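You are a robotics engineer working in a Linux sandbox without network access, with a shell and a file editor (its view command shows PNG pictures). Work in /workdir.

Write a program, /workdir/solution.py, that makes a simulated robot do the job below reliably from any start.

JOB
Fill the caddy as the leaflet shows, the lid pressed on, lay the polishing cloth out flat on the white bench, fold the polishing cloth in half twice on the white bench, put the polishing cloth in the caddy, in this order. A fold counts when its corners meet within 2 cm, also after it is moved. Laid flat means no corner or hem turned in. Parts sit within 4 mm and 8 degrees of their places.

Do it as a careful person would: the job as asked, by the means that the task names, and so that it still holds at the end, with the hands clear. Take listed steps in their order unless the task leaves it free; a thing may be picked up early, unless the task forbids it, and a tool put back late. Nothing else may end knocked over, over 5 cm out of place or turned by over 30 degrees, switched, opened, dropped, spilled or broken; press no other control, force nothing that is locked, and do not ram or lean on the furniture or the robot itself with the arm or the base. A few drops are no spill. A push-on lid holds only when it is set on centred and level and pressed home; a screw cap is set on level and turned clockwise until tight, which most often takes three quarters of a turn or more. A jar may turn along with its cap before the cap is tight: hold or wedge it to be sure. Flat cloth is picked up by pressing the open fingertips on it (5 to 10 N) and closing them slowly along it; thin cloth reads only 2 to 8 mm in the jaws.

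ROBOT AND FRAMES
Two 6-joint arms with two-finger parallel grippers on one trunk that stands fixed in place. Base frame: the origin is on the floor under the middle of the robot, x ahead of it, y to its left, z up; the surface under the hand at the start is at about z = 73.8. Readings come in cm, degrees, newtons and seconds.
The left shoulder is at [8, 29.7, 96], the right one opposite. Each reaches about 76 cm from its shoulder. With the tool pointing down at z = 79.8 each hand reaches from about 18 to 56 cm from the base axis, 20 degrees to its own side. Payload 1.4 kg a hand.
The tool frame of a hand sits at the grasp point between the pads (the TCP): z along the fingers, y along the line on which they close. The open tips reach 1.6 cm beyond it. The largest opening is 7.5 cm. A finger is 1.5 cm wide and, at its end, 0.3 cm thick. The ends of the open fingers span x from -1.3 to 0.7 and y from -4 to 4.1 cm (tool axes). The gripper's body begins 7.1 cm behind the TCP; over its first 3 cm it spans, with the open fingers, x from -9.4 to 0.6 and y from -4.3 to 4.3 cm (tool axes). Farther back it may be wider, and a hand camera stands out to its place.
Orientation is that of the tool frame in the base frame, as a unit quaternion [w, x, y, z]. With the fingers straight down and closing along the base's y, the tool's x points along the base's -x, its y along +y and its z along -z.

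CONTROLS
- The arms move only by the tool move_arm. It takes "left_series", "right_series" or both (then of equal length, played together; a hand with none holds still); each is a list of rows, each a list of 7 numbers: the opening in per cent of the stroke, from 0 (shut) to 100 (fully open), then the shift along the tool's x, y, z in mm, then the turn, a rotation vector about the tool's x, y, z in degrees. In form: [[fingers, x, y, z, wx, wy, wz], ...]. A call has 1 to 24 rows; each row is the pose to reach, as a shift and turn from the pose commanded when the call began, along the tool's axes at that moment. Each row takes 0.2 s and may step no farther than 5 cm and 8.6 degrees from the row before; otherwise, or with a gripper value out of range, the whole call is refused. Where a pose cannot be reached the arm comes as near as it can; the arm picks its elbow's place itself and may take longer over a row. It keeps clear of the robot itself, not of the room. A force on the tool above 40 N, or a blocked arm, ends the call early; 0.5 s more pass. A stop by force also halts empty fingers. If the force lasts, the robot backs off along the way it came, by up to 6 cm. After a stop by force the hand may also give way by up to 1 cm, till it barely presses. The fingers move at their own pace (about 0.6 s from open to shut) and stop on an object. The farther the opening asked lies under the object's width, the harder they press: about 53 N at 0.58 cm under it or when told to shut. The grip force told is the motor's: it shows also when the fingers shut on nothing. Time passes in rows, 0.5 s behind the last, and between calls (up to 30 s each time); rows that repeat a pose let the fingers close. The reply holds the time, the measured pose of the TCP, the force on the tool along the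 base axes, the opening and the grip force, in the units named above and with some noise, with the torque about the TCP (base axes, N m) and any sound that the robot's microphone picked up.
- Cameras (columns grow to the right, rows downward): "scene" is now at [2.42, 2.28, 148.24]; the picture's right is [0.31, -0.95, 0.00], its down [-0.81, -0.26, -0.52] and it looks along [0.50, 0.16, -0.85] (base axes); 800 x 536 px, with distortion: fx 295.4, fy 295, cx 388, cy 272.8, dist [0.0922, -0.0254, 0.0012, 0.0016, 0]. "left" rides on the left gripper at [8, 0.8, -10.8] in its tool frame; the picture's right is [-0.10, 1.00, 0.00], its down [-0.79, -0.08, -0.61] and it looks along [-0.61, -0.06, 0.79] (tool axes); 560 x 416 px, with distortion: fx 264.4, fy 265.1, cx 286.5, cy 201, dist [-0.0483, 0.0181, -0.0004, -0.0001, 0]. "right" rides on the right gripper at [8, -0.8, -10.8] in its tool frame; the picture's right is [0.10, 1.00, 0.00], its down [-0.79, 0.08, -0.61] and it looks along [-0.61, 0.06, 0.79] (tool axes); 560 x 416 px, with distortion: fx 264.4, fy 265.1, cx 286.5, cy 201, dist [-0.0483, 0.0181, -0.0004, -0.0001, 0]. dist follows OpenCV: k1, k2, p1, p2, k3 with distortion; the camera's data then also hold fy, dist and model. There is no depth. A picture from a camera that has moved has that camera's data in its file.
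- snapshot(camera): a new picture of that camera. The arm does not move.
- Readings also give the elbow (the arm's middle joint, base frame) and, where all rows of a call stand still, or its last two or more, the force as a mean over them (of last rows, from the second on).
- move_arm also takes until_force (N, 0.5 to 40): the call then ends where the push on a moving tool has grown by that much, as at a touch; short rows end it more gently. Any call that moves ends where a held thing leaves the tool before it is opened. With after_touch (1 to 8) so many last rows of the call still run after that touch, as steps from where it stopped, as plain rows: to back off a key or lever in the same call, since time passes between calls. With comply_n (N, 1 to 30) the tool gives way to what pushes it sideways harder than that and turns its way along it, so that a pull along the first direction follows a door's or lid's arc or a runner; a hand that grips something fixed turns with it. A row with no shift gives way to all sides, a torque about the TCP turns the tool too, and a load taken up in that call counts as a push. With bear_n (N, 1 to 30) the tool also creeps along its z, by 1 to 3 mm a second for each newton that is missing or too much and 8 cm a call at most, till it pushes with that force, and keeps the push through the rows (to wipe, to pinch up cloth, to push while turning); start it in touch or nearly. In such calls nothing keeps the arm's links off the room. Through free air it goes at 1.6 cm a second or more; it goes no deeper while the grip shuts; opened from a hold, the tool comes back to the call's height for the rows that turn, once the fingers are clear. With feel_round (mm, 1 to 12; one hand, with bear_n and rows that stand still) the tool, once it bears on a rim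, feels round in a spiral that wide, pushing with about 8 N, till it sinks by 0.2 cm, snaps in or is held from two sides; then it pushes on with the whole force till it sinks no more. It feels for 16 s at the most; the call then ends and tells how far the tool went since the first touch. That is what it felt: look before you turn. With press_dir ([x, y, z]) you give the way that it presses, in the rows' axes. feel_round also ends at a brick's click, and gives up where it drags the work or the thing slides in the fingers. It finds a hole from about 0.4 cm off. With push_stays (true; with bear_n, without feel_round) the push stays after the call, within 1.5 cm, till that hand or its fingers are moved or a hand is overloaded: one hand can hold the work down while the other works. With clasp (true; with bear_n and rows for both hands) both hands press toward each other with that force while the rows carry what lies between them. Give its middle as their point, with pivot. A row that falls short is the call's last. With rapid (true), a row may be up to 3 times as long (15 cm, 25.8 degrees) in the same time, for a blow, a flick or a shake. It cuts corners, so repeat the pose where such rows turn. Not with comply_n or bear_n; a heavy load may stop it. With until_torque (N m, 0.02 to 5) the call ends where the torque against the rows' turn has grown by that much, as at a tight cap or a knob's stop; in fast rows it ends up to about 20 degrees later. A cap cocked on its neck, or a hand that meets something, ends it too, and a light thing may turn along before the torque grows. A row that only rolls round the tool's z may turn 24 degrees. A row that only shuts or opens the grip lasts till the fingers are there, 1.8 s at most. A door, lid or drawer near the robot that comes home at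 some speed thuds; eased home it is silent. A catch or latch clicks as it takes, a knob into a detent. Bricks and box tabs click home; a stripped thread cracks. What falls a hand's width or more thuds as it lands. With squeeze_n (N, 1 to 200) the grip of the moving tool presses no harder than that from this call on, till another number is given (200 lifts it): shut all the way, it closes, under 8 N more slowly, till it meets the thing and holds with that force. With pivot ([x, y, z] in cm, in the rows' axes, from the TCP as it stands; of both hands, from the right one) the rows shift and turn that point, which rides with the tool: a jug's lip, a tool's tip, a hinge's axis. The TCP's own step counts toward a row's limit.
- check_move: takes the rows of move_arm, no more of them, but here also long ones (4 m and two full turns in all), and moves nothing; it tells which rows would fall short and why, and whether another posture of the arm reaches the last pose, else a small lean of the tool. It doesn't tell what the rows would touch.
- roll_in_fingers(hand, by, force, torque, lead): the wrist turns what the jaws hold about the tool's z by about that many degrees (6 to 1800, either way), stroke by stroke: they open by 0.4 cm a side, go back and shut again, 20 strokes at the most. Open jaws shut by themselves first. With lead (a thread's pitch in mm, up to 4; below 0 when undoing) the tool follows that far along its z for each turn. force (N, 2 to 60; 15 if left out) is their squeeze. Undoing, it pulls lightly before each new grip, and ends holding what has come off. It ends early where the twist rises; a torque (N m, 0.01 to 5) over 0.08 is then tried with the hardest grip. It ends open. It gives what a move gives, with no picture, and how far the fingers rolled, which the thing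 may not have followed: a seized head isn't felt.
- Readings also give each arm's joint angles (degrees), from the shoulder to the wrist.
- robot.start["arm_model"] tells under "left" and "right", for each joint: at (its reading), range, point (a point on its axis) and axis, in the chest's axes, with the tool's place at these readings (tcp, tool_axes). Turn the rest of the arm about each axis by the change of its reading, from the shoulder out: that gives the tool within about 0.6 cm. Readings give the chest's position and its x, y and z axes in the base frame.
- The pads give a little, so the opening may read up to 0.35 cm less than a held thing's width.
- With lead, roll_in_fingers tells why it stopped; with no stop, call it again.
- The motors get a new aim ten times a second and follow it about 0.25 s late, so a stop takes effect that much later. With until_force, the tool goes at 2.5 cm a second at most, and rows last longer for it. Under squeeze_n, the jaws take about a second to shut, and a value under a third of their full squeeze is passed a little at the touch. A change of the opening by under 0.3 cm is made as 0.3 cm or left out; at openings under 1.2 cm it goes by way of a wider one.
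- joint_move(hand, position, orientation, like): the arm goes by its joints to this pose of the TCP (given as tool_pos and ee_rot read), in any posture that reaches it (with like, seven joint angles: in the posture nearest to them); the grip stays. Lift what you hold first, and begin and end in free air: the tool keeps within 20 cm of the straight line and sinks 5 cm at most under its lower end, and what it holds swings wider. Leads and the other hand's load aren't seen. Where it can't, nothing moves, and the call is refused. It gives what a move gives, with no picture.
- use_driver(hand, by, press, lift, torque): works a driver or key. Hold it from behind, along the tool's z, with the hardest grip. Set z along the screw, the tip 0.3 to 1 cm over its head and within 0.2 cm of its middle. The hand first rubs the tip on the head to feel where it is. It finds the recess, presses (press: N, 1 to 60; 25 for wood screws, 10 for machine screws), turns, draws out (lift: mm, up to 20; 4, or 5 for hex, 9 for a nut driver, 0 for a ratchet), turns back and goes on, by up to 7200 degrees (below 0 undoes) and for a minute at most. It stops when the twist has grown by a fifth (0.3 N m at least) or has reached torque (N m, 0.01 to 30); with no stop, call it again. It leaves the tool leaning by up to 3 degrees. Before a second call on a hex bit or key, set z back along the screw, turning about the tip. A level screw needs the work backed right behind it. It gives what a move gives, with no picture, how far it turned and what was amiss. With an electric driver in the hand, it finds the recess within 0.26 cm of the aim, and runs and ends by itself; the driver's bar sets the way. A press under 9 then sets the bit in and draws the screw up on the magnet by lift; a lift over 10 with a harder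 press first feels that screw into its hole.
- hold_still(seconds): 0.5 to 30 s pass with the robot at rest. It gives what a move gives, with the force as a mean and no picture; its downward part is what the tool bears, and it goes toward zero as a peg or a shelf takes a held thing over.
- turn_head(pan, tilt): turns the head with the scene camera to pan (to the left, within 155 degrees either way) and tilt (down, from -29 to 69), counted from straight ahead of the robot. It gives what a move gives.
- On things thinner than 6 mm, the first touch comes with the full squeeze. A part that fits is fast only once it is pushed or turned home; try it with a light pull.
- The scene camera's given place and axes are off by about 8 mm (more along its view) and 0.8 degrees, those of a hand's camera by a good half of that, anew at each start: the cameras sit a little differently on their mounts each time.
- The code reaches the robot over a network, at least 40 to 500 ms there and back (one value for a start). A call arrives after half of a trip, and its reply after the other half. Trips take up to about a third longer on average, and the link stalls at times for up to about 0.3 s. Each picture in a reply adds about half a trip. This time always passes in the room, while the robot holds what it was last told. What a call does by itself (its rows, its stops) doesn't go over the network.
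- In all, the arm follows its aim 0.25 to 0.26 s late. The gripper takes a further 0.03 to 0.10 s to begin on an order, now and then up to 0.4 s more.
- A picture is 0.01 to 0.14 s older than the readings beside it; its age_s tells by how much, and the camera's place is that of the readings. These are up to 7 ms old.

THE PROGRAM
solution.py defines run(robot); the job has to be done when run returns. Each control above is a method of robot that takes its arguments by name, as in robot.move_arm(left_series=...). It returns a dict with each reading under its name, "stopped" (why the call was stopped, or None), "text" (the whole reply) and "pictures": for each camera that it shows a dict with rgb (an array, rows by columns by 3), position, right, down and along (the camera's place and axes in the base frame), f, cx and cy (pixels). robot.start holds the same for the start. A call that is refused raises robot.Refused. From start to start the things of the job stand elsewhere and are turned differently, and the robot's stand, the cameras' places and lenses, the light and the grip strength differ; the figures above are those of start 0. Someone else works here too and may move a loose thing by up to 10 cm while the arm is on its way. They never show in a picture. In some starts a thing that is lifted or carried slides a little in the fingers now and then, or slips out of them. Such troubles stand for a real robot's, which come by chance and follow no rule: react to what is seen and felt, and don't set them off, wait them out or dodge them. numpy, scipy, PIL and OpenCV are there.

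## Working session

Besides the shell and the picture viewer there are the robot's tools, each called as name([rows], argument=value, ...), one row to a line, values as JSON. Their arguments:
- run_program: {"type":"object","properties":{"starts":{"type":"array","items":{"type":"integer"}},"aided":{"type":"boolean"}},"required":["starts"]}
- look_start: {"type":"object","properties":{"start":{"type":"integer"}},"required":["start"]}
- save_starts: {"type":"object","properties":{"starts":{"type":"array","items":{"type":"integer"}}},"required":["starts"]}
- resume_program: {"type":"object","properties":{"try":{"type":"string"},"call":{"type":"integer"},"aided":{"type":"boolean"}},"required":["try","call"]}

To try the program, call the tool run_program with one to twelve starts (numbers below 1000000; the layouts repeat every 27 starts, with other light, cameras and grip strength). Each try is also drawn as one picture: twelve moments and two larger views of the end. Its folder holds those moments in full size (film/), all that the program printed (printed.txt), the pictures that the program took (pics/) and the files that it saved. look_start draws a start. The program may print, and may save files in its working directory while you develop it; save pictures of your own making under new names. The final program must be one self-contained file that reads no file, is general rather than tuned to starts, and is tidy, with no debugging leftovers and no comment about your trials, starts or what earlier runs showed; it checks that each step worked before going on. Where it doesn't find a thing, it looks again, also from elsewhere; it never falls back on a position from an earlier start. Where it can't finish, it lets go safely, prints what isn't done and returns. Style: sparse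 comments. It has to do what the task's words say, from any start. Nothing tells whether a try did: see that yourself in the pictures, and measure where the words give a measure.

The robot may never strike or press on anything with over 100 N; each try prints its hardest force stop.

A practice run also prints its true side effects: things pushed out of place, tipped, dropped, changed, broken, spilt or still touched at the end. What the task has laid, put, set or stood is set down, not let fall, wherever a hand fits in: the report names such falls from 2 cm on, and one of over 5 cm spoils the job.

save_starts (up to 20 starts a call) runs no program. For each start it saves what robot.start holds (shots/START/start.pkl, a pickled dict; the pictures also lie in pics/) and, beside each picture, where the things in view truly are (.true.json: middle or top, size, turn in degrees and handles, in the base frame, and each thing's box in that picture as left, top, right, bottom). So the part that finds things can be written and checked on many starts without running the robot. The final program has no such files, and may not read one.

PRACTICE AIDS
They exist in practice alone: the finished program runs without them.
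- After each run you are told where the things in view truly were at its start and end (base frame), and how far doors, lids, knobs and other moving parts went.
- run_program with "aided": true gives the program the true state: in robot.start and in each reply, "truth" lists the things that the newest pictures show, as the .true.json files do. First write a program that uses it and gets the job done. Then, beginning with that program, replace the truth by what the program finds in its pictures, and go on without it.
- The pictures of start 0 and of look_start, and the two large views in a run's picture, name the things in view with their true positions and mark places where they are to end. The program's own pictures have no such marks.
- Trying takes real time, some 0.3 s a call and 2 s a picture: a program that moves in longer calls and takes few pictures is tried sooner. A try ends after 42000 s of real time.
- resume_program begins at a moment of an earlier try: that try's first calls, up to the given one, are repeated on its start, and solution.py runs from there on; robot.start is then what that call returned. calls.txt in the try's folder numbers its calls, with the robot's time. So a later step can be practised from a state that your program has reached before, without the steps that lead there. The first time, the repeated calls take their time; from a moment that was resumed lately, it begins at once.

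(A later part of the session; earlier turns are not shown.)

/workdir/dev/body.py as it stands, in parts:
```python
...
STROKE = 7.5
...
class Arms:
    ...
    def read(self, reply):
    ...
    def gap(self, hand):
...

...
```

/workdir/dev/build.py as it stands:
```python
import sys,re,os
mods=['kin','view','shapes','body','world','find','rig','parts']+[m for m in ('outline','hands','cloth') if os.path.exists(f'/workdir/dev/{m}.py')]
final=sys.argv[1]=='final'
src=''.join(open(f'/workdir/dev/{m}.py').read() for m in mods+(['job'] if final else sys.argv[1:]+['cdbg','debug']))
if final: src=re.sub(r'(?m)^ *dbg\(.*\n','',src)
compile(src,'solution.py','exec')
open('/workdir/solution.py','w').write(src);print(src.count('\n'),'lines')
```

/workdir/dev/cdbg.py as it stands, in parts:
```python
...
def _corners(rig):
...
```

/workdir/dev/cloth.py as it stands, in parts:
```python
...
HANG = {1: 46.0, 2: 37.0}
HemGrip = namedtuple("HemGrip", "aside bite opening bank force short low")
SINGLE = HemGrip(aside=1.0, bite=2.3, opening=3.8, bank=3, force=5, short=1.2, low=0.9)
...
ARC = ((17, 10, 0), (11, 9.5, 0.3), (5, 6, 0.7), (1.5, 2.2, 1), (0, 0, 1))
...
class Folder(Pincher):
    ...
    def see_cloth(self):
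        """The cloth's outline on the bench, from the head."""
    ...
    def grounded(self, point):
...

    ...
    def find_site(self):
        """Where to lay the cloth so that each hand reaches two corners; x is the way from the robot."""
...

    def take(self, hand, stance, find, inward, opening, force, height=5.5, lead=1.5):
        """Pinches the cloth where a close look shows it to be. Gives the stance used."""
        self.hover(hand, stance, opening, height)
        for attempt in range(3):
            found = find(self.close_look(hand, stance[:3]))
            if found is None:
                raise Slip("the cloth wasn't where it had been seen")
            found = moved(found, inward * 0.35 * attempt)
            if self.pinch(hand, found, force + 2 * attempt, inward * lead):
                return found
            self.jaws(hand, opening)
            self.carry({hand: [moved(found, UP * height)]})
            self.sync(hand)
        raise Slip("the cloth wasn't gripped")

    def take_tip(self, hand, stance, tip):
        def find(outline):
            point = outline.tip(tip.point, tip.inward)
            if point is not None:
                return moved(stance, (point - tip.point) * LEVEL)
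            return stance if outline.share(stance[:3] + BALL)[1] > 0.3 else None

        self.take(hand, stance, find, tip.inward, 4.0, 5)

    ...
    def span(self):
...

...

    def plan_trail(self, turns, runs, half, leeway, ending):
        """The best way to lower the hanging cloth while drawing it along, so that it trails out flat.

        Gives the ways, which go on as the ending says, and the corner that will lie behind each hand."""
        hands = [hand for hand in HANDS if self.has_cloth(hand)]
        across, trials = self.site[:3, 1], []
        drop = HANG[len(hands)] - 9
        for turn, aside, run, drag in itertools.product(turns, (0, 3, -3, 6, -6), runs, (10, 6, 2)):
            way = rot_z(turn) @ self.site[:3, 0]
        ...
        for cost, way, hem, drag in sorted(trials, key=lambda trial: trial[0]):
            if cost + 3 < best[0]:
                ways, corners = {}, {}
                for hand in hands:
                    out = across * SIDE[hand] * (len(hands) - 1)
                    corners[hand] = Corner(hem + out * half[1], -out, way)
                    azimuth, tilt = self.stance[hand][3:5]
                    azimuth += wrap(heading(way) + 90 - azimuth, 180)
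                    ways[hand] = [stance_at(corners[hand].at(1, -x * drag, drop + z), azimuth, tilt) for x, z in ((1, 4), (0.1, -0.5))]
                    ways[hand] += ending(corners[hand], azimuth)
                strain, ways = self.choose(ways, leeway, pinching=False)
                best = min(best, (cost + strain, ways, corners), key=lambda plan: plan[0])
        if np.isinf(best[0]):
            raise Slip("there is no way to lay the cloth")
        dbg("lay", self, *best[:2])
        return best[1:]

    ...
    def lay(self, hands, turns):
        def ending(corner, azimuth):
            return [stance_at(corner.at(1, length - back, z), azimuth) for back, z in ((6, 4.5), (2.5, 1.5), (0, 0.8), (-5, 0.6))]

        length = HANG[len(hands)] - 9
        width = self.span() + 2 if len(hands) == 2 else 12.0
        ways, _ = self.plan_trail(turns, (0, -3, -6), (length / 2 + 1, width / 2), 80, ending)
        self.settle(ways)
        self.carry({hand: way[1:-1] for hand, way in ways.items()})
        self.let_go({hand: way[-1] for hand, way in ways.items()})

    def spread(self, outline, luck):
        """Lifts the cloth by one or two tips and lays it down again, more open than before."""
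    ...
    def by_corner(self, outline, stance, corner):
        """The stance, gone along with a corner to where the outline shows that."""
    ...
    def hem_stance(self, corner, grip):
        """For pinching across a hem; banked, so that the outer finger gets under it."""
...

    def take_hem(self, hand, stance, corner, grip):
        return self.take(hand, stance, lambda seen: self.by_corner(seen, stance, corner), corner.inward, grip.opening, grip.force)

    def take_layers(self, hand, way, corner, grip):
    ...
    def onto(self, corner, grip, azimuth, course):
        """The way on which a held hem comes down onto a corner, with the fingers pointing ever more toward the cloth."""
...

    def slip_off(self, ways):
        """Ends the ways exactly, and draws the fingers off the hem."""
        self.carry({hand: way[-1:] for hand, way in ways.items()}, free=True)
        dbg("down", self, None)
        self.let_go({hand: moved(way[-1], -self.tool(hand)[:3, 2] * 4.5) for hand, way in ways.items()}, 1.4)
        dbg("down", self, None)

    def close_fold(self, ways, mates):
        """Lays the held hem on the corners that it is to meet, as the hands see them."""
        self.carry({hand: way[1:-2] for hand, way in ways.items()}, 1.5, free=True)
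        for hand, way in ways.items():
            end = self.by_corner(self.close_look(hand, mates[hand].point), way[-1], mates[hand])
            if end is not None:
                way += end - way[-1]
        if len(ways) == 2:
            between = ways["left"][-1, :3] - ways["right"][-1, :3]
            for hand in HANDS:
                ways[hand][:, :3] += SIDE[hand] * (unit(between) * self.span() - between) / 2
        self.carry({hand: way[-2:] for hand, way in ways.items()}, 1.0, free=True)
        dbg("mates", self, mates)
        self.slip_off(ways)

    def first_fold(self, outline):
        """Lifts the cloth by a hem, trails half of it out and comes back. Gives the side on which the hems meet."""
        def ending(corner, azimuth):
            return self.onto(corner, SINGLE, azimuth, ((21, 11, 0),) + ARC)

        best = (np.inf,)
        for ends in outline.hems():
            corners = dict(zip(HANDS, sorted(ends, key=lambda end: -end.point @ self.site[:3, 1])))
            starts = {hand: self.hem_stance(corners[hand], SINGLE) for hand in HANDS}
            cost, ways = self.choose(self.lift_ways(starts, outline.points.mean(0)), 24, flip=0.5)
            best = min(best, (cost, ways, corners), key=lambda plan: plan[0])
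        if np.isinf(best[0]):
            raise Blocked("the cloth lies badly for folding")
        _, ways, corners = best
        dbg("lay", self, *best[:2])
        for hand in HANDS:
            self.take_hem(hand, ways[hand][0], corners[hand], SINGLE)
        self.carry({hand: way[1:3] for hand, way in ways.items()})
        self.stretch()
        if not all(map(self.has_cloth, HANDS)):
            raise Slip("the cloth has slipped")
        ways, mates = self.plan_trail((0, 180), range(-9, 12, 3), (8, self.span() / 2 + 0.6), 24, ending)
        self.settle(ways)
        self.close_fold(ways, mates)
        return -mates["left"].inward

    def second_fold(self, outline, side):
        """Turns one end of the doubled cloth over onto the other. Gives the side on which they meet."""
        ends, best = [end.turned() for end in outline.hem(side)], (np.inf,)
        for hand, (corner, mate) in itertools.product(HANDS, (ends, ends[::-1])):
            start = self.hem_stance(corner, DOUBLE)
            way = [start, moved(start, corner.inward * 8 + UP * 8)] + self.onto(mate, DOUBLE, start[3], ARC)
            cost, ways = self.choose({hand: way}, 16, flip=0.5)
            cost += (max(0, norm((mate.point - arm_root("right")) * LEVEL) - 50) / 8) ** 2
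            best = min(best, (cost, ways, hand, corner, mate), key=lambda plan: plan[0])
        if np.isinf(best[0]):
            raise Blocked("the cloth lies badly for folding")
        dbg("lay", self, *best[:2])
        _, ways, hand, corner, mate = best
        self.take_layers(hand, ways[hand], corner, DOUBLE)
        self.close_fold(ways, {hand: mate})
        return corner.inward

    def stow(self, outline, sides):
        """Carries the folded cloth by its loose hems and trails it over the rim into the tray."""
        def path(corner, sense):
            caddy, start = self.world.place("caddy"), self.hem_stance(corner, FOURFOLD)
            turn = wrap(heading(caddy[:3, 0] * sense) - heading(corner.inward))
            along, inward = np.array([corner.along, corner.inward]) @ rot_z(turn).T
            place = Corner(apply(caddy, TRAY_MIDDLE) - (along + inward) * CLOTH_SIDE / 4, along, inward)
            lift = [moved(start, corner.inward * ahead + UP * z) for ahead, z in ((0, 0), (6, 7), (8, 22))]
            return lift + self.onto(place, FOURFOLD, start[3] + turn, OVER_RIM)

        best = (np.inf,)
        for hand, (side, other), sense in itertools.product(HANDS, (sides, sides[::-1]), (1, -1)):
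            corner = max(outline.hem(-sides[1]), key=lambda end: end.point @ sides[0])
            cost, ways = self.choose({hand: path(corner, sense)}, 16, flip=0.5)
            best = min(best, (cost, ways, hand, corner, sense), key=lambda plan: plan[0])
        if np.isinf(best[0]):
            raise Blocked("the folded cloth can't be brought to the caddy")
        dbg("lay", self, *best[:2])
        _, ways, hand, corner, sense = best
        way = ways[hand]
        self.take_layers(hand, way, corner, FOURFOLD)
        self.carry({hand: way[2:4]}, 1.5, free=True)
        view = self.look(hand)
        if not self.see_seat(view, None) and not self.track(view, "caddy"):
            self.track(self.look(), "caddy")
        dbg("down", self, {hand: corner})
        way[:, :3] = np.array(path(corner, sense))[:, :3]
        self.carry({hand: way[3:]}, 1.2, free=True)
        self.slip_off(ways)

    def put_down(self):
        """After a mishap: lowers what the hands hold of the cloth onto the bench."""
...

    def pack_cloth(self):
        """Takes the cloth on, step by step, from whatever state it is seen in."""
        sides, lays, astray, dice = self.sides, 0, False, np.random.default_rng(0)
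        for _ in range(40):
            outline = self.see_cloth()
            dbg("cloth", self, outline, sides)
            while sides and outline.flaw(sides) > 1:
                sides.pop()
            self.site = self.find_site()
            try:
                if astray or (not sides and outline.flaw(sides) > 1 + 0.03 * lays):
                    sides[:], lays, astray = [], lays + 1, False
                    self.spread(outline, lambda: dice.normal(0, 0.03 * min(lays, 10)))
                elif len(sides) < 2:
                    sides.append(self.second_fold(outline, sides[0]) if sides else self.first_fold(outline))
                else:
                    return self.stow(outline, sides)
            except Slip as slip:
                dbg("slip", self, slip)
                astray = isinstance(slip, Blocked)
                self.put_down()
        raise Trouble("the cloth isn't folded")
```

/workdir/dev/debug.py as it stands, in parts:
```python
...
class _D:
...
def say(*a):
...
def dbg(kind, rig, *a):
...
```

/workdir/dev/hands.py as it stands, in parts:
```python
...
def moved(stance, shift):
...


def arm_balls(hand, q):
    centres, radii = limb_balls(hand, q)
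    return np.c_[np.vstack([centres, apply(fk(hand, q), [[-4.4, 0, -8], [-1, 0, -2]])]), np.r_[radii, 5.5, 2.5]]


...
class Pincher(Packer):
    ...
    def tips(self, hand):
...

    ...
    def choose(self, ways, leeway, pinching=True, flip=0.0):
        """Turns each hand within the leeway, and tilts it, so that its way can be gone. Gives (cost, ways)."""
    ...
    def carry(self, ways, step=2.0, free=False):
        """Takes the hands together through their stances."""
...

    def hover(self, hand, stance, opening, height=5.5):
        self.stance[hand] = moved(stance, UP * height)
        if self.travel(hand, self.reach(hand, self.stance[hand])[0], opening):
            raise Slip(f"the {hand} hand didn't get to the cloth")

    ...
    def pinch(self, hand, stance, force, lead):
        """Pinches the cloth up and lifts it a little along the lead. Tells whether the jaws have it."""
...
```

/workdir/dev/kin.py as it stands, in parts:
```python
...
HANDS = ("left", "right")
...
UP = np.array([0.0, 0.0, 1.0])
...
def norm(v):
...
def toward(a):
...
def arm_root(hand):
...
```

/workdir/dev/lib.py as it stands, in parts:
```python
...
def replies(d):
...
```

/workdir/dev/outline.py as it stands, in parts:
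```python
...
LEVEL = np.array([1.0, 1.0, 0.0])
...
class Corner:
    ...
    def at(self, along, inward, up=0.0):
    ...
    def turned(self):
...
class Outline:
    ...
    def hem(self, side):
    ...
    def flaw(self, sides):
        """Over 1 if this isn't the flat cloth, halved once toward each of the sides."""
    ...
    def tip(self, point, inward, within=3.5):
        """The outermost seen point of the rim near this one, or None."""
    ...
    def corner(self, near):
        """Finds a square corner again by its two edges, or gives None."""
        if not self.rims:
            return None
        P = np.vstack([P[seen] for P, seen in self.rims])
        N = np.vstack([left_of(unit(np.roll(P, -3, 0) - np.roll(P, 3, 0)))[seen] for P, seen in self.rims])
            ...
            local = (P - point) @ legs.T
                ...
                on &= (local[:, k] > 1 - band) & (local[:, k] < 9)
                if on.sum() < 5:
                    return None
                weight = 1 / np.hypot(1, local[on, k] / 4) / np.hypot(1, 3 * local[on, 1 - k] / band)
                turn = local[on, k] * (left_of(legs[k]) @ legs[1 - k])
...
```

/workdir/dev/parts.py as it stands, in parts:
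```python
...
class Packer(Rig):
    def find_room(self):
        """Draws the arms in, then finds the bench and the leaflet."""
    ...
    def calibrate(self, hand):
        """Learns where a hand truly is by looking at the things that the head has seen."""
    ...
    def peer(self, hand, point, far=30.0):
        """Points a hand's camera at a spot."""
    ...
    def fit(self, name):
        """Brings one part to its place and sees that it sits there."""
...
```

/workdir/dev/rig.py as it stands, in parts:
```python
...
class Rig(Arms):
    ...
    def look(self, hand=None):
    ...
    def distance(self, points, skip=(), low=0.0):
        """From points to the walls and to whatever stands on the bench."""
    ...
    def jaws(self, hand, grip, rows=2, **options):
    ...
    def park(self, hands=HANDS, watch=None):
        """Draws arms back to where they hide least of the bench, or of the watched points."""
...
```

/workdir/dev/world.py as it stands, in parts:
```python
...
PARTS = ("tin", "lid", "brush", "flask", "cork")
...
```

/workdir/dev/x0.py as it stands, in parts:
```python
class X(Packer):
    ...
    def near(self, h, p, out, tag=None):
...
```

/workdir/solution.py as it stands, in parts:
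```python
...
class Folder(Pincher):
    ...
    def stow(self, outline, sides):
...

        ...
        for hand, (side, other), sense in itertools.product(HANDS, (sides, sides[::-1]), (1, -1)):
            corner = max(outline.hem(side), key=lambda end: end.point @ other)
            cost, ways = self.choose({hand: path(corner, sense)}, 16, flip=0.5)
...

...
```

View /workdir/v/a.png

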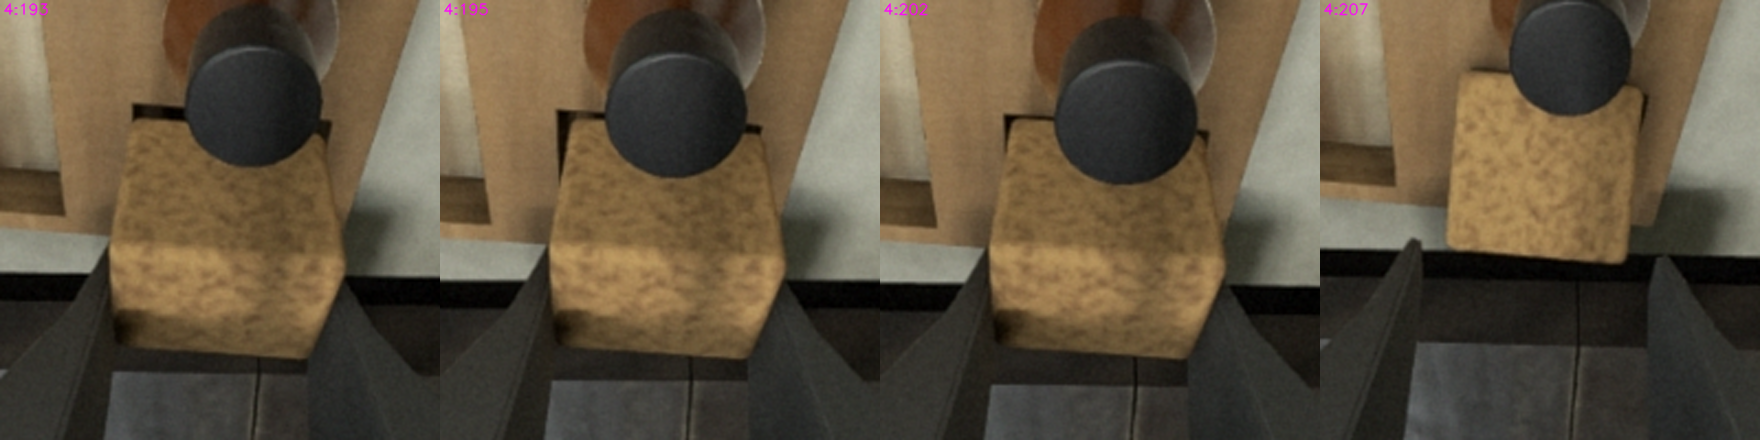

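```bash
cd /workdir; python - <<'E'
s=open('/workdir/dev/cloth.py').read()
s=s.replace("corner = max(outline.hem(-sides[1]), key=lambda end: end.point @ sides[0])","corner = max(outline.hem(side), key=lambda end: end.point @ other)")
a=s.index('HemGrip = ');b=s.index('ARC = ')
s=s[:a]+'''HemGrip = namedtuple("HemGrip", "aside bite opening bank force thick short low release")
SINGLE = HemGrip(aside=1.0, bite=2.3, opening=3.8, bank=3, force=5, thick=0.55, short=1.2, low=0.9, release=1.4)
DOUBLE = HemGrip(aside=6.0, bite=4.6, opening=5.6, bank=6, force=8, thick=0.7, short=1.8, low=1.7, release=3.0)
FOURFOLD = HemGrip(aside=6.0, bite=5.4, opening=6.6, bank=10, force=8, thick=1.0, short=2.6, low=1.7, release=3.0)
'''+s[b:]
s=s.replace('''    def take(self, hand, stance, find, inward, opening, force, height=5.5, lead=1.5):''','''    def take(self, hand, stance, find, inward, opening, force, thick):''')
s=s.replace("        self.hover(hand, stance, opening, height)\n","        self.hover(hand, stance, opening)\n")
s=s.replace('''            if self.pinch(hand, found, force + 2 * attempt, inward * lead):
                return found
            self.jaws(hand, opening)
            self.carry({hand: [moved(found, UP * height)]})
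''','''            if self.pinch(hand, found, force + 2 * attempt, inward * 1.5) and self.gap(hand) < thick:
                return found
            self.carry({hand: [moved(found, UP * 0.8)]}, 1.0)
            self.jaws(hand, opening)
            self.carry({hand: [drawn_back(found)]})
''')
s=s.replace("self.take(hand, stance, find, tip.inward, 4.0, 5)","self.take(hand, stance, find, tip.inward, 4.0, 5, STROKE)")
s=s.replace('''        return self.take(hand, stance, lambda seen: self.by_corner(seen, stance, corner), corner.inward, grip.opening, grip.force)''','''        return self.take(hand, stance, lambda seen: self.by_corner(seen, stance, corner),
                         corner.inward, grip.opening, grip.force, grip.thick)''')
s=s.replace("def plan_trail(self, turns, runs, half, leeway, ending):","def plan_trail(self, turns, runs, half, inset, leeway, ending):")
s=s.replace("corners[hand].at(1, -x * drag","corners[hand].at(inset, -x * drag")
s=s.replace("(length / 2 + 1, width / 2), 80, ending)","(length / 2 + 1, width / 2), 1, 80, ending)")
s=s.replace("(8, self.span() / 2 + 0.6), 24, ending)","(8, self.span() / 2 + SINGLE.aside - 0.4), SINGLE.aside, 24, ending)")
s=s.replace("def slip_off(self, ways):","def slip_off(self, ways, grip):").replace("for hand, way in ways.items()}, 1.4)","for hand, way in ways.items()}, grip.release)")
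s=s.replace("def close_fold(self, ways, mates):","def close_fold(self, ways, mates, grip):").replace('''mates)
        self.slip_off(ways)''','''mates)
        self.slip_off(ways, grip)''').replace("self.close_fold(ways, mates)","self.close_fold(ways, mates, SINGLE)").replace("self.close_fold(ways, {hand: mate})","self.close_fold(ways, {hand: mate}, DOUBLE)").replace("self.slip_off(ways)\n","self.slip_off(ways, FOURFOLD)\n")
s=s.replace("def first_fold(self, outline):","def first_fold(self, outline, hems):").replace("        for ends in outline.hems():\n            corners = dict","        for ends in hems:\n            corners = dict").replace("self.first_fold(outline))","self.first_fold(outline, outline.hems()))")
open('/workdir/dev/cloth.py','w').write(s)

s=open('/workdir/dev/hands.py').read()
s=s.replace('''def arm_balls(''','''def drawn_back(stance):
    """From where the hand's camera has the spot in view."""
    return moved(stance, (UP - toward(stance[3]) * np.tan(np.radians(max(stance[4], 0)))) * 5.5)


def arm_balls(''')
s=s.replace('''    def hover(self, hand, stance, opening, height=5.5):
        self.stance[hand] = moved(stance, UP * height)
''','''    def hover(self, hand, stance, opening):
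        self.stance[hand] = drawn_back(stance)
''')
open('/workdir/dev/hands.py','w').write(s)
s=open('/workdir/dev/outline.py').read()
s=s.replace('''                if on.sum() < 5:
                    return None
''','''                on &= on.sum() >= 5
                if not k and not on.any():
                    return None
''').replace('"""Finds a square corner again by its two edges, or gives None."""','"""Finds a square corner again by its hem and, if that shows, its other edge; or gives None."""')
open('/workdir/dev/outline.py','w').write(s)
E
cat > dev/e4.py <<'E'


def _fmt(v): return '[' + ' '.join('%.1f' % x for x in v) + ']'
def dbg_mates(rig, mates):
    _D.mates = mates
def dbg_stretch(rig, *a):
    say('  stretch', *a); rig.look('left'); P = _corners(rig); _D.upper = list(np.argsort(-P[:, 2])[:2]); _D.hang = np.sort(P[:, 2] - rig.world.level)
def peek(rig, corner, tag):
    hand = min(HANDS, key=lambda h: abs(norm((corner.point - arm_root(h)) * LEVEL) - 38))
    if rig.peer(hand, rig.grounded(corner.at(2, 2)), 21):
        v = rig.look(hand); _D.replies[-1][2]['peek'] = (tag, corner.point, corner.along, corner.inward, _corners(rig))
    rig.park([hand])
def trial(rig, corner, grip, tag, full, tilt=None):
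    best = (np.inf,)
    for hand in HANDS:
        start = rig.hem_stance(corner, grip)
        way = [start, moved(start, corner.inward * 7 + UP * 8)]
        way += rig.onto(corner, grip, start[3], (((15, 17, 0), (24, 17, 0), (16, 12, 0)) if full else ((15, 12, 0),)) + ARC[1:])
        cost, ways = rig.choose({hand: way}, 16, flip=0.5)
        best = min(best, (cost, ways, hand), key=lambda p: p[0])
    if np.isinf(best[0]): return say('TRIAL', tag, 'no way')
    _, ways, hand = best; way = ways[hand]; A = np.array([corner.along, corner.inward, UP])
    P0 = _corners(rig); near = [k for k in range(4) if full or norm(P0[k] - corner.point) < 8]; near.sort(key=lambda k: P0[k, 2])
    _D.pinches = []
    rig.take_hem(hand, way[0], corner, grip)
    rig.carry({hand: way[1:3]}, 1.5, free=True); rig.look(hand); P1 = _corners(rig); t = rig.tips(hand); g = rig.gap(hand); _D.replies[-1][2]['held'] = tag
    rig.carry({hand: way[3:]}, 1.2, free=True)
    rig.slip_off(ways, grip); rig.look(hand); P2 = _corners(rig)
    say('TRIAL', tag, hand[0], 't%d b%d' % (way[0, 4], way[-1, 5]), _D.pinches, g, 'dz', _fmt(P1[near, 2] - t[2]), 'moved', *[_fmt((A @ (P2[k] - P0[k]))[:2]) for k in near], 'all %.1f>%.1f' % tuple(spatial.distance.pdist(P[near]).max() for P in (P0, P2)))
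def dbg_pinch(rig, hand, gap, s): say('  pinch', hand, gap, s); _D.pinches = getattr(_D, 'pinches', []) + [gap]
def run(robot):
    global SINGLE
    rig = Folder(robot); rig.find_room()
    for hand in HANDS: rig.calibrate(hand)
    for name in PARTS: rig.fit(name)
    dice = np.random.default_rng(int(1000 * rig.world.level)); S = SINGLE
    V1 = [S, S._replace(aside=3.0), S._replace(release=3.2, low=1.7), S._replace(aside=3.0, release=3.2, low=1.7), S._replace(aside=3.0, bite=3.6, opening=5.0, short=1.9, release=3.2, low=1.7)]
    V2 = [DOUBLE._replace(opening=o, bite=o - 1, bank=b, short=s) for o, b, s in ((5.6, 5, 2.0), (7.2, 4, 3.0), (7.2, 11, 2.8), (5.6, 13, 1.8))]
    V4 = [FOURFOLD._replace(opening=o, bite=o - 1, bank=b, short=s) for o, b, s in ((7.2, 7, 3.0), (7.2, 13, 2.8), (5.8, 7, 1.8), (5.8, 7, 1.8))]
    q1, q2, q4 = list(dice.permutation(5)), list(dice.permutation(4)), list(dice.permutation(4))
    sides, lays, areas = rig.sides, 0, []
    for n in range(22):
        o = rig.see_cloth(); dbg('cloth', rig, o, sides); rig.site = rig.find_site(); P = _corners(rig)
        while sides and o.flaw(sides) > 2.2: sides.pop()
        try:
            if not sides and o.flaw(sides) > 1.2:
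                lays += 1; rig.spread(o, lambda: dice.normal(0, 0.05 * min(lays, 10)))
            elif not sides or (q1 and len(sides) == 1):
                k = q1.pop() if q1 else 3; SINGLE = V1[k]; _D.pinches = []
                hems = [o.hem(sides[0])] if sides else o.hems()
                sides[:] = [rig.first_fold(o, hems)]
                rig.park(); rig.look(); P = _corners(rig); out = []
                for h, m in _D.mates.items():
                    u = min(_D.upper, key=lambda k: norm(P[k] - m.point)); l = min(set(range(4)) - set(_D.upper), key=lambda k: norm(P[k] - m.point))
                    out += [h[0], _fmt(np.array([m.along, m.inward, UP]) @ (P[u] - P[l]))]
                say('FOLD1 v%d' % k, _D.pinches, 'hang', _fmt(_D.hang), *out, 'spans %.1f %.1f' % (norm(np.subtract(*P[_D.upper])), norm(np.subtract(*np.delete(P, _D.upper, 0)))))
                for m in _D.mates.values(): peek(rig, m, 'f1')
            elif len(sides) == 1:
                if q2:
                    k = q2.pop(); ends = sorted([e.turned() for e in o.hem(sides[0])], key=lambda e: e.point[1])
                    trial(rig, ends[len(q2) % 2], V2[k], 'D%d' % k, False)
                else:
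                    _D.pinches = []; sides.append(rig.second_fold(o, sides[0]))
                    rig.park(); rig.look(); P = _corners(rig); m = list(_D.mates.values())[0]
                    say('FOLD2', _D.pinches, *[_fmt(np.array([m.along, m.inward, UP]) @ (p - P[np.argmin(P[:, 2])])) for p in P[np.argsort(P[:, 2])][1:]])
                    peek(rig, m, 'f2')
            elif q4:
                k = q4.pop(); c = max(o.hem(sides[1] * (-1 if k == 3 else 1)), key=lambda e: e.point @ sides[0])
                trial(rig, c, V4[k], 'Q%d' % k, True)
                peek(rig, max(o.hem(sides[1]), key=lambda e: e.point @ sides[0]), 'f2')
            else: break
        except Slip as slip:
            dbg('slip', rig, slip); rig.put_down()
    _D.notes = [x for x in _D.notes if len(x) < 5]
E
python dev/build.py e4
```

```text
2627 lines
```

run_program(starts=[0,3,4,8,10,11,14,15], aided=true)

```text
start 0: the program ran to its end; ended at 1988 s after 931 calls; force stops 0; side effects: none; picture: runs/046_start0/film.png
truly, at the start (base frame, cm): caddy middle [46.2, -12.1, 75.3], turned -82.0 degrees; beeswax tin middle [56.1, 29.7, 76.0], turned 144.0 degrees; round wax brush middle [44.3, 9.9, 79.3], turned -113.0 degrees; small oil flask middle [62.3, 19.0, 77.9], turned -163.0 degrees; cork block middle [32.2, 19.9, 76.2], turned 8.0 degrees; tin lid middle [47.4, 19.7, 74.3], turned -8.0 degrees; polishing cloth middle [40.2, 47.3, 75.9], its own corners [[43.9, 43.3, 73.9], [48.3, 48.9, 75.6], [37.1, 49.9, 78.7], [27.5, 44.0, 73.9]], 22% lying open; white bench top [57.0, 19.7, 73.8], turned -81.0 degrees; caddy top [42.2, -12.6, 74.4], turned -82.0 degrees; brush stand middle [52.2, 5.8, 75.0], turned -81.0 degrees
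truly, at the end (base frame, cm): caddy middle [46.2, -12.1, 75.3], turned -82.0 degrees; beeswax tin middle [56.0, -3.4, 76.6], turned 110.0 degrees; round wax brush middle [56.6, -8.6, 79.9], turned -137.0 degrees; small oil flask middle [57.3, -13.0, 78.5], turned -36.0 degrees; cork block middle [57.9, -18.5, 76.8], turned -84.0 degrees; tin lid middle [56.0, -3.4, 78.5], turned -21.0 degrees; polishing cloth middle [38.8, 30.0, 74.1], its own corners [[28.3, 47.2, 74.0], [56.5, 40.0, 74.9], [48.6, 11.8, 74.2], [23.2, 19.6, 74.0]], 94% lying open; white bench top [57.0, 19.7, 73.8], turned -81.0 degrees; brush stand middle [52.2, 5.8, 75.0], turned -81.0 degrees
a24 a44 a77 a92 a54 a52 a92 a77 a33 a66 a84 a81 a88 a98 F51 F46 a95 a99 F46 F42 a53 a94 real 3606s

start 3: the program ran to its end; ended at 1447 s after 679 calls; force stops 1, the hardest at 46 N; side effects: none; picture: runs/046_start3/film.png
truly, at the start (base frame, cm): caddy middle [38.9, -30.1, 74.5], turned -96.0 degrees; beeswax tin middle [38.7, -8.6, 75.2], turned 177.0 degrees; round wax brush middle [37.3, -0.1, 78.5], turned -103.0 degrees; small oil flask middle [54.3, -4.5, 77.2], turned -39.0 degrees; cork block middle [45.6, -13.1, 75.4], turned -171.0 degrees; tin lid middle [63.9, 1.7, 73.6], turned 84.0 degrees; polishing cloth middle [48.8, 32.1, 75.2], its own corners [[54.7, 28.9, 73.1], [58.0, 35.3, 74.0], [48.8, 36.9, 77.3], [39.2, 24.1, 73.2]], 19% lying open; white bench top [60.6, -2.1, 73.0], turned -96.0 degrees; caddy top [34.9, -29.7, 73.6], turned -96.0 degrees; brush stand middle [52.3, -14.2, 74.2], turned -96.0 degrees
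truly, at the end (base frame, cm): caddy middle [38.9, -30.1, 74.5], turned -96.0 degrees; beeswax tin middle [50.5, -24.0, 75.8], turned 166.0 degrees; round wax brush middle [49.8, -29.1, 79.1], turned -139.0 degrees; tin lid middle [50.5, -24.0, 77.7], turned 156.0 degrees; polishing cloth middle [53.4, 6.0, 73.7], its own corners [[40.4, -3.5, 73.9], [57.2, 19.8, 73.7], [61.0, 17.7, 73.1], [56.0, -9.3, 74.1]], 53% lying open; white bench top [60.6, -2.1, 73.0], turned -96.0 degrees; caddy top [34.9, -29.7, 73.6], turned -96.0 degrees; brush stand middle [52.3, -14.2, 74.2], turned -96.0 degrees; leaflet middle [80.5, -0.7, 86.3], turned -91.0 degrees
Refused: row 6 steps farther than a row can; nothing moved
48:the lid wasn't gripped a20 175:the cloth wasn't where it had been seen a19 a45 a70 a81 a89 a96 F45 F36 a38 a39 a39 a85 a89 a91 real 2611s

start 4: the program ran to its end; ended at 1957 s after 963 calls; force stops 0; side effects: none; picture: runs/046_start4/film.png
truly, at the start (base frame, cm): caddy middle [43.0, -33.7, 74.8], turned -100.0 degrees; beeswax tin middle [32.7, -2.9, 75.5], turned -146.0 degrees; round wax brush middle [33.4, 7.2, 78.8], turned 91.0 degrees; small oil flask middle [59.5, 1.8, 77.4], turned -46.0 degrees; cork block middle [51.6, -3.2, 75.7], turned 156.0 degrees; tin lid middle [61.3, -7.7, 73.8], turned 1.0 degrees; polishing cloth middle [48.0, 27.1, 75.3], its own corners [[50.8, 25.7, 73.3], [57.2, 31.7, 74.9], [47.4, 32.2, 76.4], [33.8, 25.1, 73.3]], 27% lying open; white bench top [59.0, -2.8, 73.3], turned -95.0 degrees; caddy top [39.1, -32.9, 73.8], turned -100.0 degrees; brush stand middle [51.0, -15.2, 74.5], turned -95.0 degrees; leaflet middle [77.3, -15.7, 86.5], turned -90.0 degrees
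truly, at the end (base frame, cm): caddy middle [43.0, -33.7, 74.8], turned -100.0 degrees; round wax brush middle [53.9, -33.6, 79.4], turned 30.0 degrees; cork block middle [52.2, -43.3, 76.3], turned 79.0 degrees; polishing cloth middle [42.3, -3.3, 74.2], its own corners [[38.5, -2.2, 73.7], [23.5, -5.2, 73.3], [44.3, -8.2, 73.3], [58.0, -5.0, 73.5]], 51% lying open; white bench top [59.0, -2.8, 73.3], turned -95.0 degrees; brush stand middle [51.0, -15.2, 74.5], turned -95.0 degrees; leaflet middle [77.3, -15.7, 86.5], turned -90.0 degrees
a29 a43 a73 a91 a89 a98 a98 F50 F57 a57 a42 a69 a44 a54 a79 a92 a93 a93 a93 a93 a93 a93 real 3359s

start 8: the program ran to its end; ended at 1768 s after 861 calls; force stops 0; side effects: none; picture: runs/046_start8/film.png
truly, at the start (base frame, cm): caddy middle [43.3, -35.8, 74.5], turned 95.0 degrees; beeswax tin middle [40.4, -9.2, 75.2], turned -154.0 degrees; round wax brush middle [62.6, -11.0, 78.5], turned -18.0 degrees; small oil flask middle [43.5, -20.6, 77.2], turned 171.0 degrees; cork block middle [62.1, 7.3, 75.4], turned 7.0 degrees; tin lid middle [54.2, 1.4, 73.6], turned 74.0 degrees; polishing cloth middle [45.7, 29.8, 75.1], its own corners [[49.3, 26.7, 73.1], [53.8, 34.4, 76.2], [46.0, 34.9, 74.2], [32.7, 26.7, 73.1]], 24% lying open; white bench top [60.1, -1.3, 73.0], turned -88.0 degrees; caddy top [47.2, -35.4, 73.6], turned 95.0 degrees; brush stand middle [53.6, -14.5, 74.2], turned -88.0 degrees
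truly, at the end (base frame, cm): caddy middle [43.5, -35.9, 74.5], turned 96.0 degrees; beeswax tin middle [33.5, -44.0, 75.8], turned 152.0 degrees; round wax brush middle [32.9, -38.9, 79.1], turned -63.0 degrees; small oil flask middle [32.5, -34.4, 77.8], turned -143.0 degrees; cork block middle [31.9, -29.0, 76.0], turned -84.0 degrees; tin lid middle [33.5, -44.0, 77.7], turned 20.0 degrees; polishing cloth middle [42.1, 4.9, 73.9], its own corners [[36.6, -3.7, 74.7], [35.6, -2.3, 73.3], [35.0, 12.1, 74.5], [35.8, -2.1, 74.6]], 29% lying open; white bench top [60.1, -1.3, 73.0], turned -88.0 degrees; caddy top [47.5, -35.5, 73.6], turned 96.0 degrees; sawdust sack middle [36.6, -78.5, 82.2]; black bag middle [16.2, -82.0, 79.4]
a24 a24 a72 a97 F49 F36 a39 a41 a77 a96 F49 F47 F48 F50 F48 F48 a65 a97 F50 F46 G26 G26 real 3053s

start 10: the program ran to its end; ended at 1868 s after 854 calls; force stops 0; side effects: none; picture: runs/046_start10/film.png
truly, at the start (base frame, cm): caddy middle [35.4, -41.9, 76.2], turned -95.0 degrees; beeswax tin middle [28.3, -11.1, 76.9], turned 23.0 degrees; round wax brush middle [54.3, -28.4, 80.2], turned 10.0 degrees; small oil flask middle [38.3, -20.0, 78.9], turned -179.0 degrees; cork block middle [50.9, 3.9, 77.1], turned -42.0 degrees; tin lid middle [56.5, -14.5, 75.3], turned 1.0 degrees; polishing cloth middle [53.4, 14.1, 76.9], its own corners [[56.1, 9.4, 74.8], [63.0, 7.8, 76.5], [54.3, 16.6, 81.1], [40.9, 18.4, 74.8]], 23% lying open; white bench top [57.3, -14.6, 74.7], turned -105.0 degrees; caddy top [31.4, -41.6, 75.3], turned -95.0 degrees; brush stand middle [47.3, -25.4, 75.9], turned -105.0 degrees
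truly, at the end (base frame, cm): caddy middle [35.4, -41.9, 76.2], turned -95.0 degrees; beeswax tin middle [46.9, -35.7, 77.5], turned -22.0 degrees; round wax brush middle [46.3, -40.9, 80.8], turned -4.0 degrees; small oil flask middle [46.0, -45.4, 79.5], turned 106.0 degrees; cork block middle [45.6, -50.8, 77.7], turned -95.0 degrees; tin lid middle [46.9, -35.7, 79.4], turned -24.0 degrees; polishing cloth middle [40.1, -4.5, 75.6], its own corners [[32.2, -11.5, 75.4], [34.2, -11.4, 74.8], [31.3, -8.0, 74.9], [41.6, -1.2, 75.2]], 28% lying open; white bench top [57.3, -14.6, 74.7], turned -105.0 degrees; caddy top [31.5, -41.6, 75.3], turned -95.0 degrees
a23 a60 a99 F47 F46 F46 a82 a93 a97 F51 F51 F48 F47 a98 F51 F44 F39 a48 a98 F51 G27 G27 real 3176s

start 11: the program ran to its end; ended at 1674 s after 883 calls; force stops 0; side effects: none; picture: runs/046_start11/film.png
truly, at the start (base frame, cm): caddy middle [40.9, -38.5, 75.7], turned -95.0 degrees; beeswax tin middle [56.3, -0.8, 76.4], turned -13.0 degrees; round wax brush middle [55.5, -12.2, 79.7], turned -153.0 degrees; small oil flask middle [45.5, -15.3, 78.3], turned 97.0 degrees; cork block middle [29.2, -5.1, 76.6], turned -17.0 degrees; tin lid middle [38.6, -8.2, 74.7], turned 20.0 degrees; polishing cloth middle [49.4, 21.3, 76.5], its own corners [[52.6, 16.6, 74.2], [58.5, 20.8, 76.4], [50.3, 25.4, 80.8], [38.0, 20.9, 74.3]], 20% lying open; white bench top [59.8, -10.3, 74.2], turned -102.0 degrees; caddy top [36.9, -38.2, 74.7], turned -95.0 degrees; brush stand middle [50.3, -21.6, 75.4], turned -102.0 degrees; leaflet middle [76.4, -16.2, 87.4], turned -101.0 degrees
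truly, at the end (base frame, cm): caddy middle [40.9, -38.5, 75.7], turned -95.0 degrees; beeswax tin middle [52.4, -32.3, 77.0], turned -49.0 degrees; round wax brush middle [51.8, -37.4, 80.3], turned 171.0 degrees; small oil flask middle [51.5, -41.9, 78.9], turned 21.0 degrees; cork block middle [51.1, -47.3, 77.2], turned -95.0 degrees; tin lid middle [52.4, -32.3, 78.8], turned -14.0 degrees; polishing cloth middle [38.7, 3.3, 75.0], its own corners [[27.9, -4.5, 75.9], [29.5, -6.8, 75.7], [36.1, 19.6, 74.9], [39.8, 3.7, 74.2]], 40% lying open; white bench top [59.8, -10.3, 74.2], turned -102.0 degrees; brush stand middle [50.3, -21.6, 75.4], turned -102.0 degrees
a22 a51 a98 F45 F42 a56 a58 a97 F43 a57 a98 F50 F48 F47 F44 F49 F49 G26 G28 G28 G34 a34 real 2997s

start 14: the program ran to its end; ended at 2538 s after 1189 calls; force stops 0; side effects: none; picture: runs/046_start14/film.png
truly, at the start (base frame, cm): caddy middle [50.2, -36.1, 75.5], turned -97.0 degrees; beeswax tin middle [51.2, 0.6, 76.2], turned 15.0 degrees; round wax brush middle [64.7, -13.8, 79.5], turned -127.0 degrees; small oil flask middle [34.9, -18.2, 78.2], turned 148.0 degrees; cork block middle [42.6, -12.4, 76.4], turned 74.0 degrees; tin lid middle [37.1, 2.1, 74.6], turned -96.0 degrees; polishing cloth middle [47.1, 21.7, 76.3], its own corners [[51.0, 19.1, 74.1], [58.5, 24.7, 76.6], [47.0, 27.3, 74.1], [37.0, 15.6, 74.1]], 21% lying open; white bench top [63.0, -1.7, 74.0], turned -94.0 degrees; caddy top [46.2, -35.6, 74.6], turned -97.0 degrees; brush stand middle [55.2, -14.1, 75.2], turned -94.0 degrees
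truly, at the end (base frame, cm): caddy middle [50.2, -36.0, 75.5], turned -97.0 degrees; beeswax tin middle [61.8, -30.0, 76.8], turned -22.0 degrees; round wax brush middle [61.2, -35.3, 80.1], turned -158.0 degrees; small oil flask middle [60.7, -39.7, 78.8], turned -14.0 degrees; cork block middle [59.9, -45.1, 77.0], turned 84.0 degrees; tin lid middle [61.8, -30.0, 78.7], turned -144.0 degrees; polishing cloth middle [48.3, 5.0, 74.6], its own corners [[55.5, 0.9, 75.0], [56.2, 17.2, 74.2], [56.7, 17.0, 74.3], [52.3, -10.2, 75.5]], 45% lying open; white bench top [63.0, -1.7, 74.0], turned -94.0 degrees; caddy top [46.2, -35.5, 74.6], turned -97.0 degrees; brush stand middle [54.9, -15.1, 75.2], turned -99.0 degrees; leaflet middle [82.5, -2.6, 87.3], turned -95.0 degrees
a20 a35 a39 a90 a95 F39 a42 a74 a72 a70 a79 a79 a97 F48 F48 F41 a50 a52 a39 a99 F50 F47 real 3972s

start 15: the program ran to its end; ended at 1829 s after 892 calls; force stops 0; side effects: none; picture: runs/046_start15/film.png
truly, at the start (base frame, cm): caddy middle [42.0, -32.1, 76.4], turned -91.0 degrees; beeswax tin middle [47.7, 8.4, 77.1], turned -109.0 degrees; round wax brush middle [41.1, -14.2, 80.4], turned 171.0 degrees; small oil flask middle [57.3, 1.2, 79.1], turned -19.0 degrees; cork block middle [32.7, -3.9, 77.3], turned -162.0 degrees; tin lid middle [52.4, -6.5, 75.5], turned 87.0 degrees; polishing cloth middle [43.3, 31.1, 77.2], its own corners [[43.6, 26.4, 75.0], [51.1, 28.6, 76.0], [40.0, 34.3, 79.4], [31.0, 33.4, 75.1]], 20% lying open; white bench top [58.6, -1.3, 75.0], turned -89.0 degrees; caddy top [38.0, -32.0, 75.5], turned -91.0 degrees; brush stand middle [51.9, -14.5, 76.1], turned -89.0 degrees
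truly, at the end (base frame, cm): caddy middle [42.0, -32.1, 76.4], turned -91.0 degrees; beeswax tin middle [52.9, -25.1, 77.7], turned -140.0 degrees; round wax brush middle [52.7, -30.4, 81.0], turned 151.0 degrees; small oil flask middle [52.7, -34.9, 79.7], turned 10.0 degrees; cork block middle [52.5, -40.2, 77.9], turned 87.0 degrees; tin lid middle [52.9, -25.1, 79.6], turned 46.0 degrees; polishing cloth middle [43.2, 10.9, 75.8], its own corners [[33.3, -4.4, 75.1], [44.1, 8.0, 75.9], [39.1, 23.9, 75.0], [37.1, 24.0, 75.0]], 46% lying open; white bench top [58.6, -1.3, 75.0], turned -89.0 degrees; caddy top [38.0, -32.0, 75.5], turned -91.0 degrees
a22 a22 a40 a44 a64 a94 a98 F45 a54 a52 a55 a91 a91 a92 a94 a97 a93 a94 a97 F51 F47 F48 real 3282s
```

```bash
cd /workdir; for s in 0 3 4 8 10 11 14 15; do grep -h 'FOLD\|TRIAL' runs/046_start$s/log.txt | sed "s/ [0-9]*s / /; s/^/$s:/; s/FOLD1 //; s/hang \[\([^ ]*\) \([^ ]*\) [^]]*\]/h \1 \2/; s/0\.\([0-9][0-9]*\)\([],]\)/.\1\2/g; s/, /,/g"; done | cut -c1-170
```

```text
0:639 v2 [.18,.22] h 10.2 10.3 l [0.3 -1.9 -.5] r [-0.0 -0.1 -.6] spans 27.8 27.9
0:690 v4 [.25,1.15,.32] h 16.3 34.4 l [-13.2 -6.0 -.1] r [0.7 -1.2 -.6] spans 27.6 15.8
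0:800 v0 [.22,.18] h 9.6 11.0 l [-0.2 -0.5 -.2] r [1.2 0.3 .1] spans 27.8 28.8
0:840 v1 [.29,.25] h 10.2 12.5 l [0.1 -2.2 .4] r [0.7 1.7 .1] spans 24.1 24.6
3:383 v1 [.22,.22] h 10.8 11.9 l [1.0 1.9 .2] r [3.3 5.3 .9] spans 25.5 29.3
3:435 v0 [.24,.22] h 21.5 26.8 l [0.7 -14.6 1.2] r [-17.5 -17.6 .3] spans 23.5 9.2
4:501 v0 [.2,.0,.2] h 9.1 11.4 l [1.4 0.8 -.1] r [-1.6 -2.9 .6] spans 27.4 27.5
4:552 v4 [.26,1.17,.37] h 27.0 36.0 l [-14.0 -22.0 1.1] r [-1.1 -4.1 1.3] spans 26.5 21.8
8:267 v1 [.21,.19] h 9.5 11.1 l [0.0 -0.9 .4] r [1.2 -1.5 -.1] spans 28.7 29.8
8:309 v3 [.23,.23] h 10.0 11.0 l [-9.2 1.9 -.1] r [1.2 -2.0 .0] spans 26.7 18.3
8:513 v4 [.63,.25,.23] h 10.8 11.3 l [0.8 -2.6 .0] r [0.9 -2.4 -.3] spans 28.1 29.7
8:554 v2 [.23,.25] h 10.5 10.6 l [1.3 -0.7 .0] r [0.0 -0.6 -.2] spans 28.5 29.8
8:596 v0 [.21,.25] h 10.4 10.5 l [1.5 -1.3 .7] r [0.4 -1.2 -.4] spans 28.0 29.9
8:619 TRIAL D1 l t0 b-50 [.34] 0.34 dz [1.8 .4] moved [2.7 -1.6] [0.0 -2.5] all 2.1>4.1
8:655 TRIAL D0 r t0 b50 [.97,1.04,.53] 0.51 dz [-1.0 -.3] moved [2.1 -3.2] [-0.2 -2.7] all 3.0>0.8
8:673 TRIAL D3 l t0 b-50 [.36] 0.36 dz [0.9 1.0] moved [-1.2 .9] [0.0 -2.4] all 3.3>2.8
8:773 v3 [.19,.15] h 7.5 9.3 l [0.6 0.1 .4] r [0.5 0.3 .4] spans 28.6 29.7
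8:795 TRIAL D2 r t0 b50 [.27] 0.27 dz [-0.6 -.5] moved [2.3 .1] [0.1 -.4] all 0.7>1.9
8:817 FOLD2 [.65] [1.3 0.1 .0] [0.6 -0.4 1.2] [0.5 0.0 1.6]
8:837 TRIAL Q3 l t0 b-50 [.3] 0.32 dz [-13.9 -14.0 -13.5 -11.8] moved [1.5 .6] [-0.0 -.1] [2.3 -.1] [2.1 -.9] all 1.8>2.5
8:858 TRIAL Q1 r t0 b50 [.34] 0.34 dz [-16.2 -0.5 0.9 2.0] moved [-2.1 14.5] [-0.3 1.0] [-1.4 -.2] [-0.7 -.5] all 2.5>15.9
10:261 v0 [.2,.15] h 9.6 10.2 l [-0.6 1.9 -.6] r [2.3 3.4 1.0] spans 27.8 29.6
10:302 v4 [.33,.28] h 21.9 35.9 l [-24.1 5.7 .4] r [28.2 -1.6 .2] spans 0.9 9.2
10:355 v2 [.25,.2] h 20.4 24.7 l [-19.0 -7.3 1.5] r [-12.5 -14.1 .0] spans 38.3 6.0
10:488 v1 [.2,.23] h 9.7 11.0 l [1.1 0.3 1.6] r [0.5 0.1 .7] spans 28.1 29.7
10:529 v3 [.2,.2] h 10.2 10.3 l [1.3 -1.0 1.1] r [0.4 -0.7 .7] spans 27.6 29.3
10:562 TRIAL D1 l t0 b-50 [1.32,.42] 0.42 dz [-0.7 1.2] moved [3.2 2.9] [2.1 -3.9] all 2.0>5.8
10:580 TRIAL D0 r t0 b50 [.55] 0.55 dz [-1.3 -.1] moved [0.2 -1.0] [0.5 -1.1] all 1.0>0.5
10:646 v3 [.2,.2] h 10.4 10.7 l [1.2 -0.1 1.3] r [0.9 -0.1 .6] spans 27.7 29.8
10:668 TRIAL D2 l t0 b-50 [.25] 0.25 dz [0.5 .2] moved [0.7 3.0] [0.5 1.9] all 1.7>1.3
10:686 TRIAL D3 r t0 b50 [.2] 0.20 dz [-12.8 -.5] moved [-0.9 11.0] [0.2 3.0] all 1.1>7.3
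10:782 v3 [.2,.2] h 9.6 10.6 l [1.3 0.2 1.6] r [1.2 -0.9 .5] spans 27.3 29.7
10:807 FOLD2 [.25] [-1.0 2.1 .0] [-2.1 3.7 .2] [-0.5 1.8 .9]
10:830 TRIAL Q2 r t0 b50 [.5] 0.50 dz [-1.4 -4.0 -2.7 .3] moved [0.7 -1.7] [-1.0 -.2] [-0.3 -2.3] [-0.7 -2.1] all 4.2>4.4
10:851 TRIAL Q0 r t0 b50 [.55] 0.55 dz [-1.0 -12.5 -2.0 -.2] moved [-0.4 -1.1] [7.5 6.5] [-1.0 -1.5] [-0.6 -3.0] all 4.4>13.9
11:324 v2 [.25,.17] h 10.8 11.7 l [1.9 -4.3 .0] r [0.9 -0.9 .7] spans 26.7 29.4
11:366 v1 [.25,.2] h 10.7 14.8 l [0.7 0.6 .6] r [0.7 -0.5 .0] spans 28.2 29.5
11:500 v4 [.25,.25] h 12.2 12.3 l [-0.4 -0.4 .3] r [0.4 1.2 .0] spans 28.4 28.4
11:601 v3 [.25,.2] h 10.4 11.7 l [-0.4 -2.2 .0] r [0.5 -2.7 .5] spans 28.3 28.4
11:643 v0 [.25,.17] h 8.8 11.6 l [-0.6 -1.7 .1] r [0.5 -1.3 .8] spans 28.6 28.5
11:665 TRIAL D1 l t0 b-50 [.45] 0.45 dz [0.3 1.4] moved [-0.1 -1.1] [0.1 -1.5] all 1.8>1.8
11:682 TRIAL D2 r t0 b50 [.22] 0.22 dz [-0.9 -1.2] moved [0.9 1.5] [-0.1 1.5] all 1.6>2.4
11:699 TRIAL D0 l t0 b-50 [.5] 0.50 dz [1.0 -.6] moved [-0.9 -.9] [-0.9 -.4] all 1.8>2.2
11:716 TRIAL D3 r t0 b50 [.25] 0.25 dz [0.3 1.0] moved [-0.1 -.3] [-0.3 -.5] all 2.7>2.8
11:747 FOLD2 [.87,.5] [-3.2 1.1 .9] [0.4 1.1 3.1] [-0.2 2.5 4.8]
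11:778 TRIAL Q2 r t0 b50 [1.06,.62] 0.62 dz [0.4 -0.4 3.4 4.6] moved [0.4 -.5] [0.5 -1.7] [-0.9 -3.2] [-1.8 -5.9] all 5.4>4.5
11:799 TRIAL Q3 l t0 b-50 [.39] 0.39 dz [-11.6 -11.6 -10.8 -13.1] moved [-1.8 -.9] [-0.4 -.6] [-0.4 -2.0] [-1.7 -1.1] all 4.5>4.2
11:821 TRIAL Q0 r t0 b50 [.73] 0.50 dz [-18.0 -0.2 2.9 2.9] moved [-4.0 13.8] [0.9 -1.8] [0.8 -2.2] [0.4 -2.9] all 4.2>18.5
14:618 v1 [.24,.22] h 9.9 12.0 l [2.4 -4.2 -1.7] r [-0.0 -0.5 .5] spans 23.8 27.0
14:899 v0 [.2,.7,.2] h 9.5 10.4 l [1.6 2.8 3.0] r [0.8 2.8 1.7] spans 27.1 29.5
14:972 v4 [.33,.35] h 36.4 37.0 l [27.3 1.2 2.9] r [-28.4 0.3 .7] spans 2.6 3.6
14:1147 v3 [.13,.2] h 7.6 9.3 l [0.4 0.8 .8] r [2.9 -3.2 -1.5] spans 24.0 27.4
14:1171 TRIAL D0 l t0 b-50 [.53] 0.53 dz [0.8 1.6] moved [-0.0 -.4] [-0.4 -.9] all 1.2>0.4
14:1189 TRIAL D3 r t0 b50 [.2] 0.20 dz [-12.7 .7] moved [0.5 8.1] [-1.0 -.4] all 4.2>11.6
15:373 v2 [.0,.23,.23] h 9.7 10.3 l [-0.1 0.2 .7] r [0.7 -0.7 .6] spans 27.3 27.7
15:750 v0 [.28,.2] h 10.5 10.6 l [1.6 -0.9 .7] r [-1.0 -2.3 -1.2] spans 27.8 28.2
15:792 v3 [.25,.25] h 12.0 12.0 l [1.4 -1.3 .0] r [-1.6 -2.1 -1.3] spans 27.7 27.4
15:834 v1 [.25,.25] h 11.7 12.2 l [1.2 -0.6 .0] r [-1.3 -3.1 -.8] spans 27.9 27.6
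15:886 v4 [.8,.35,.25] h 18.7 36.5 l [0.2 -2.0 .0] r [-13.9 -8.8 -.8] spans 28.7 16.7
```

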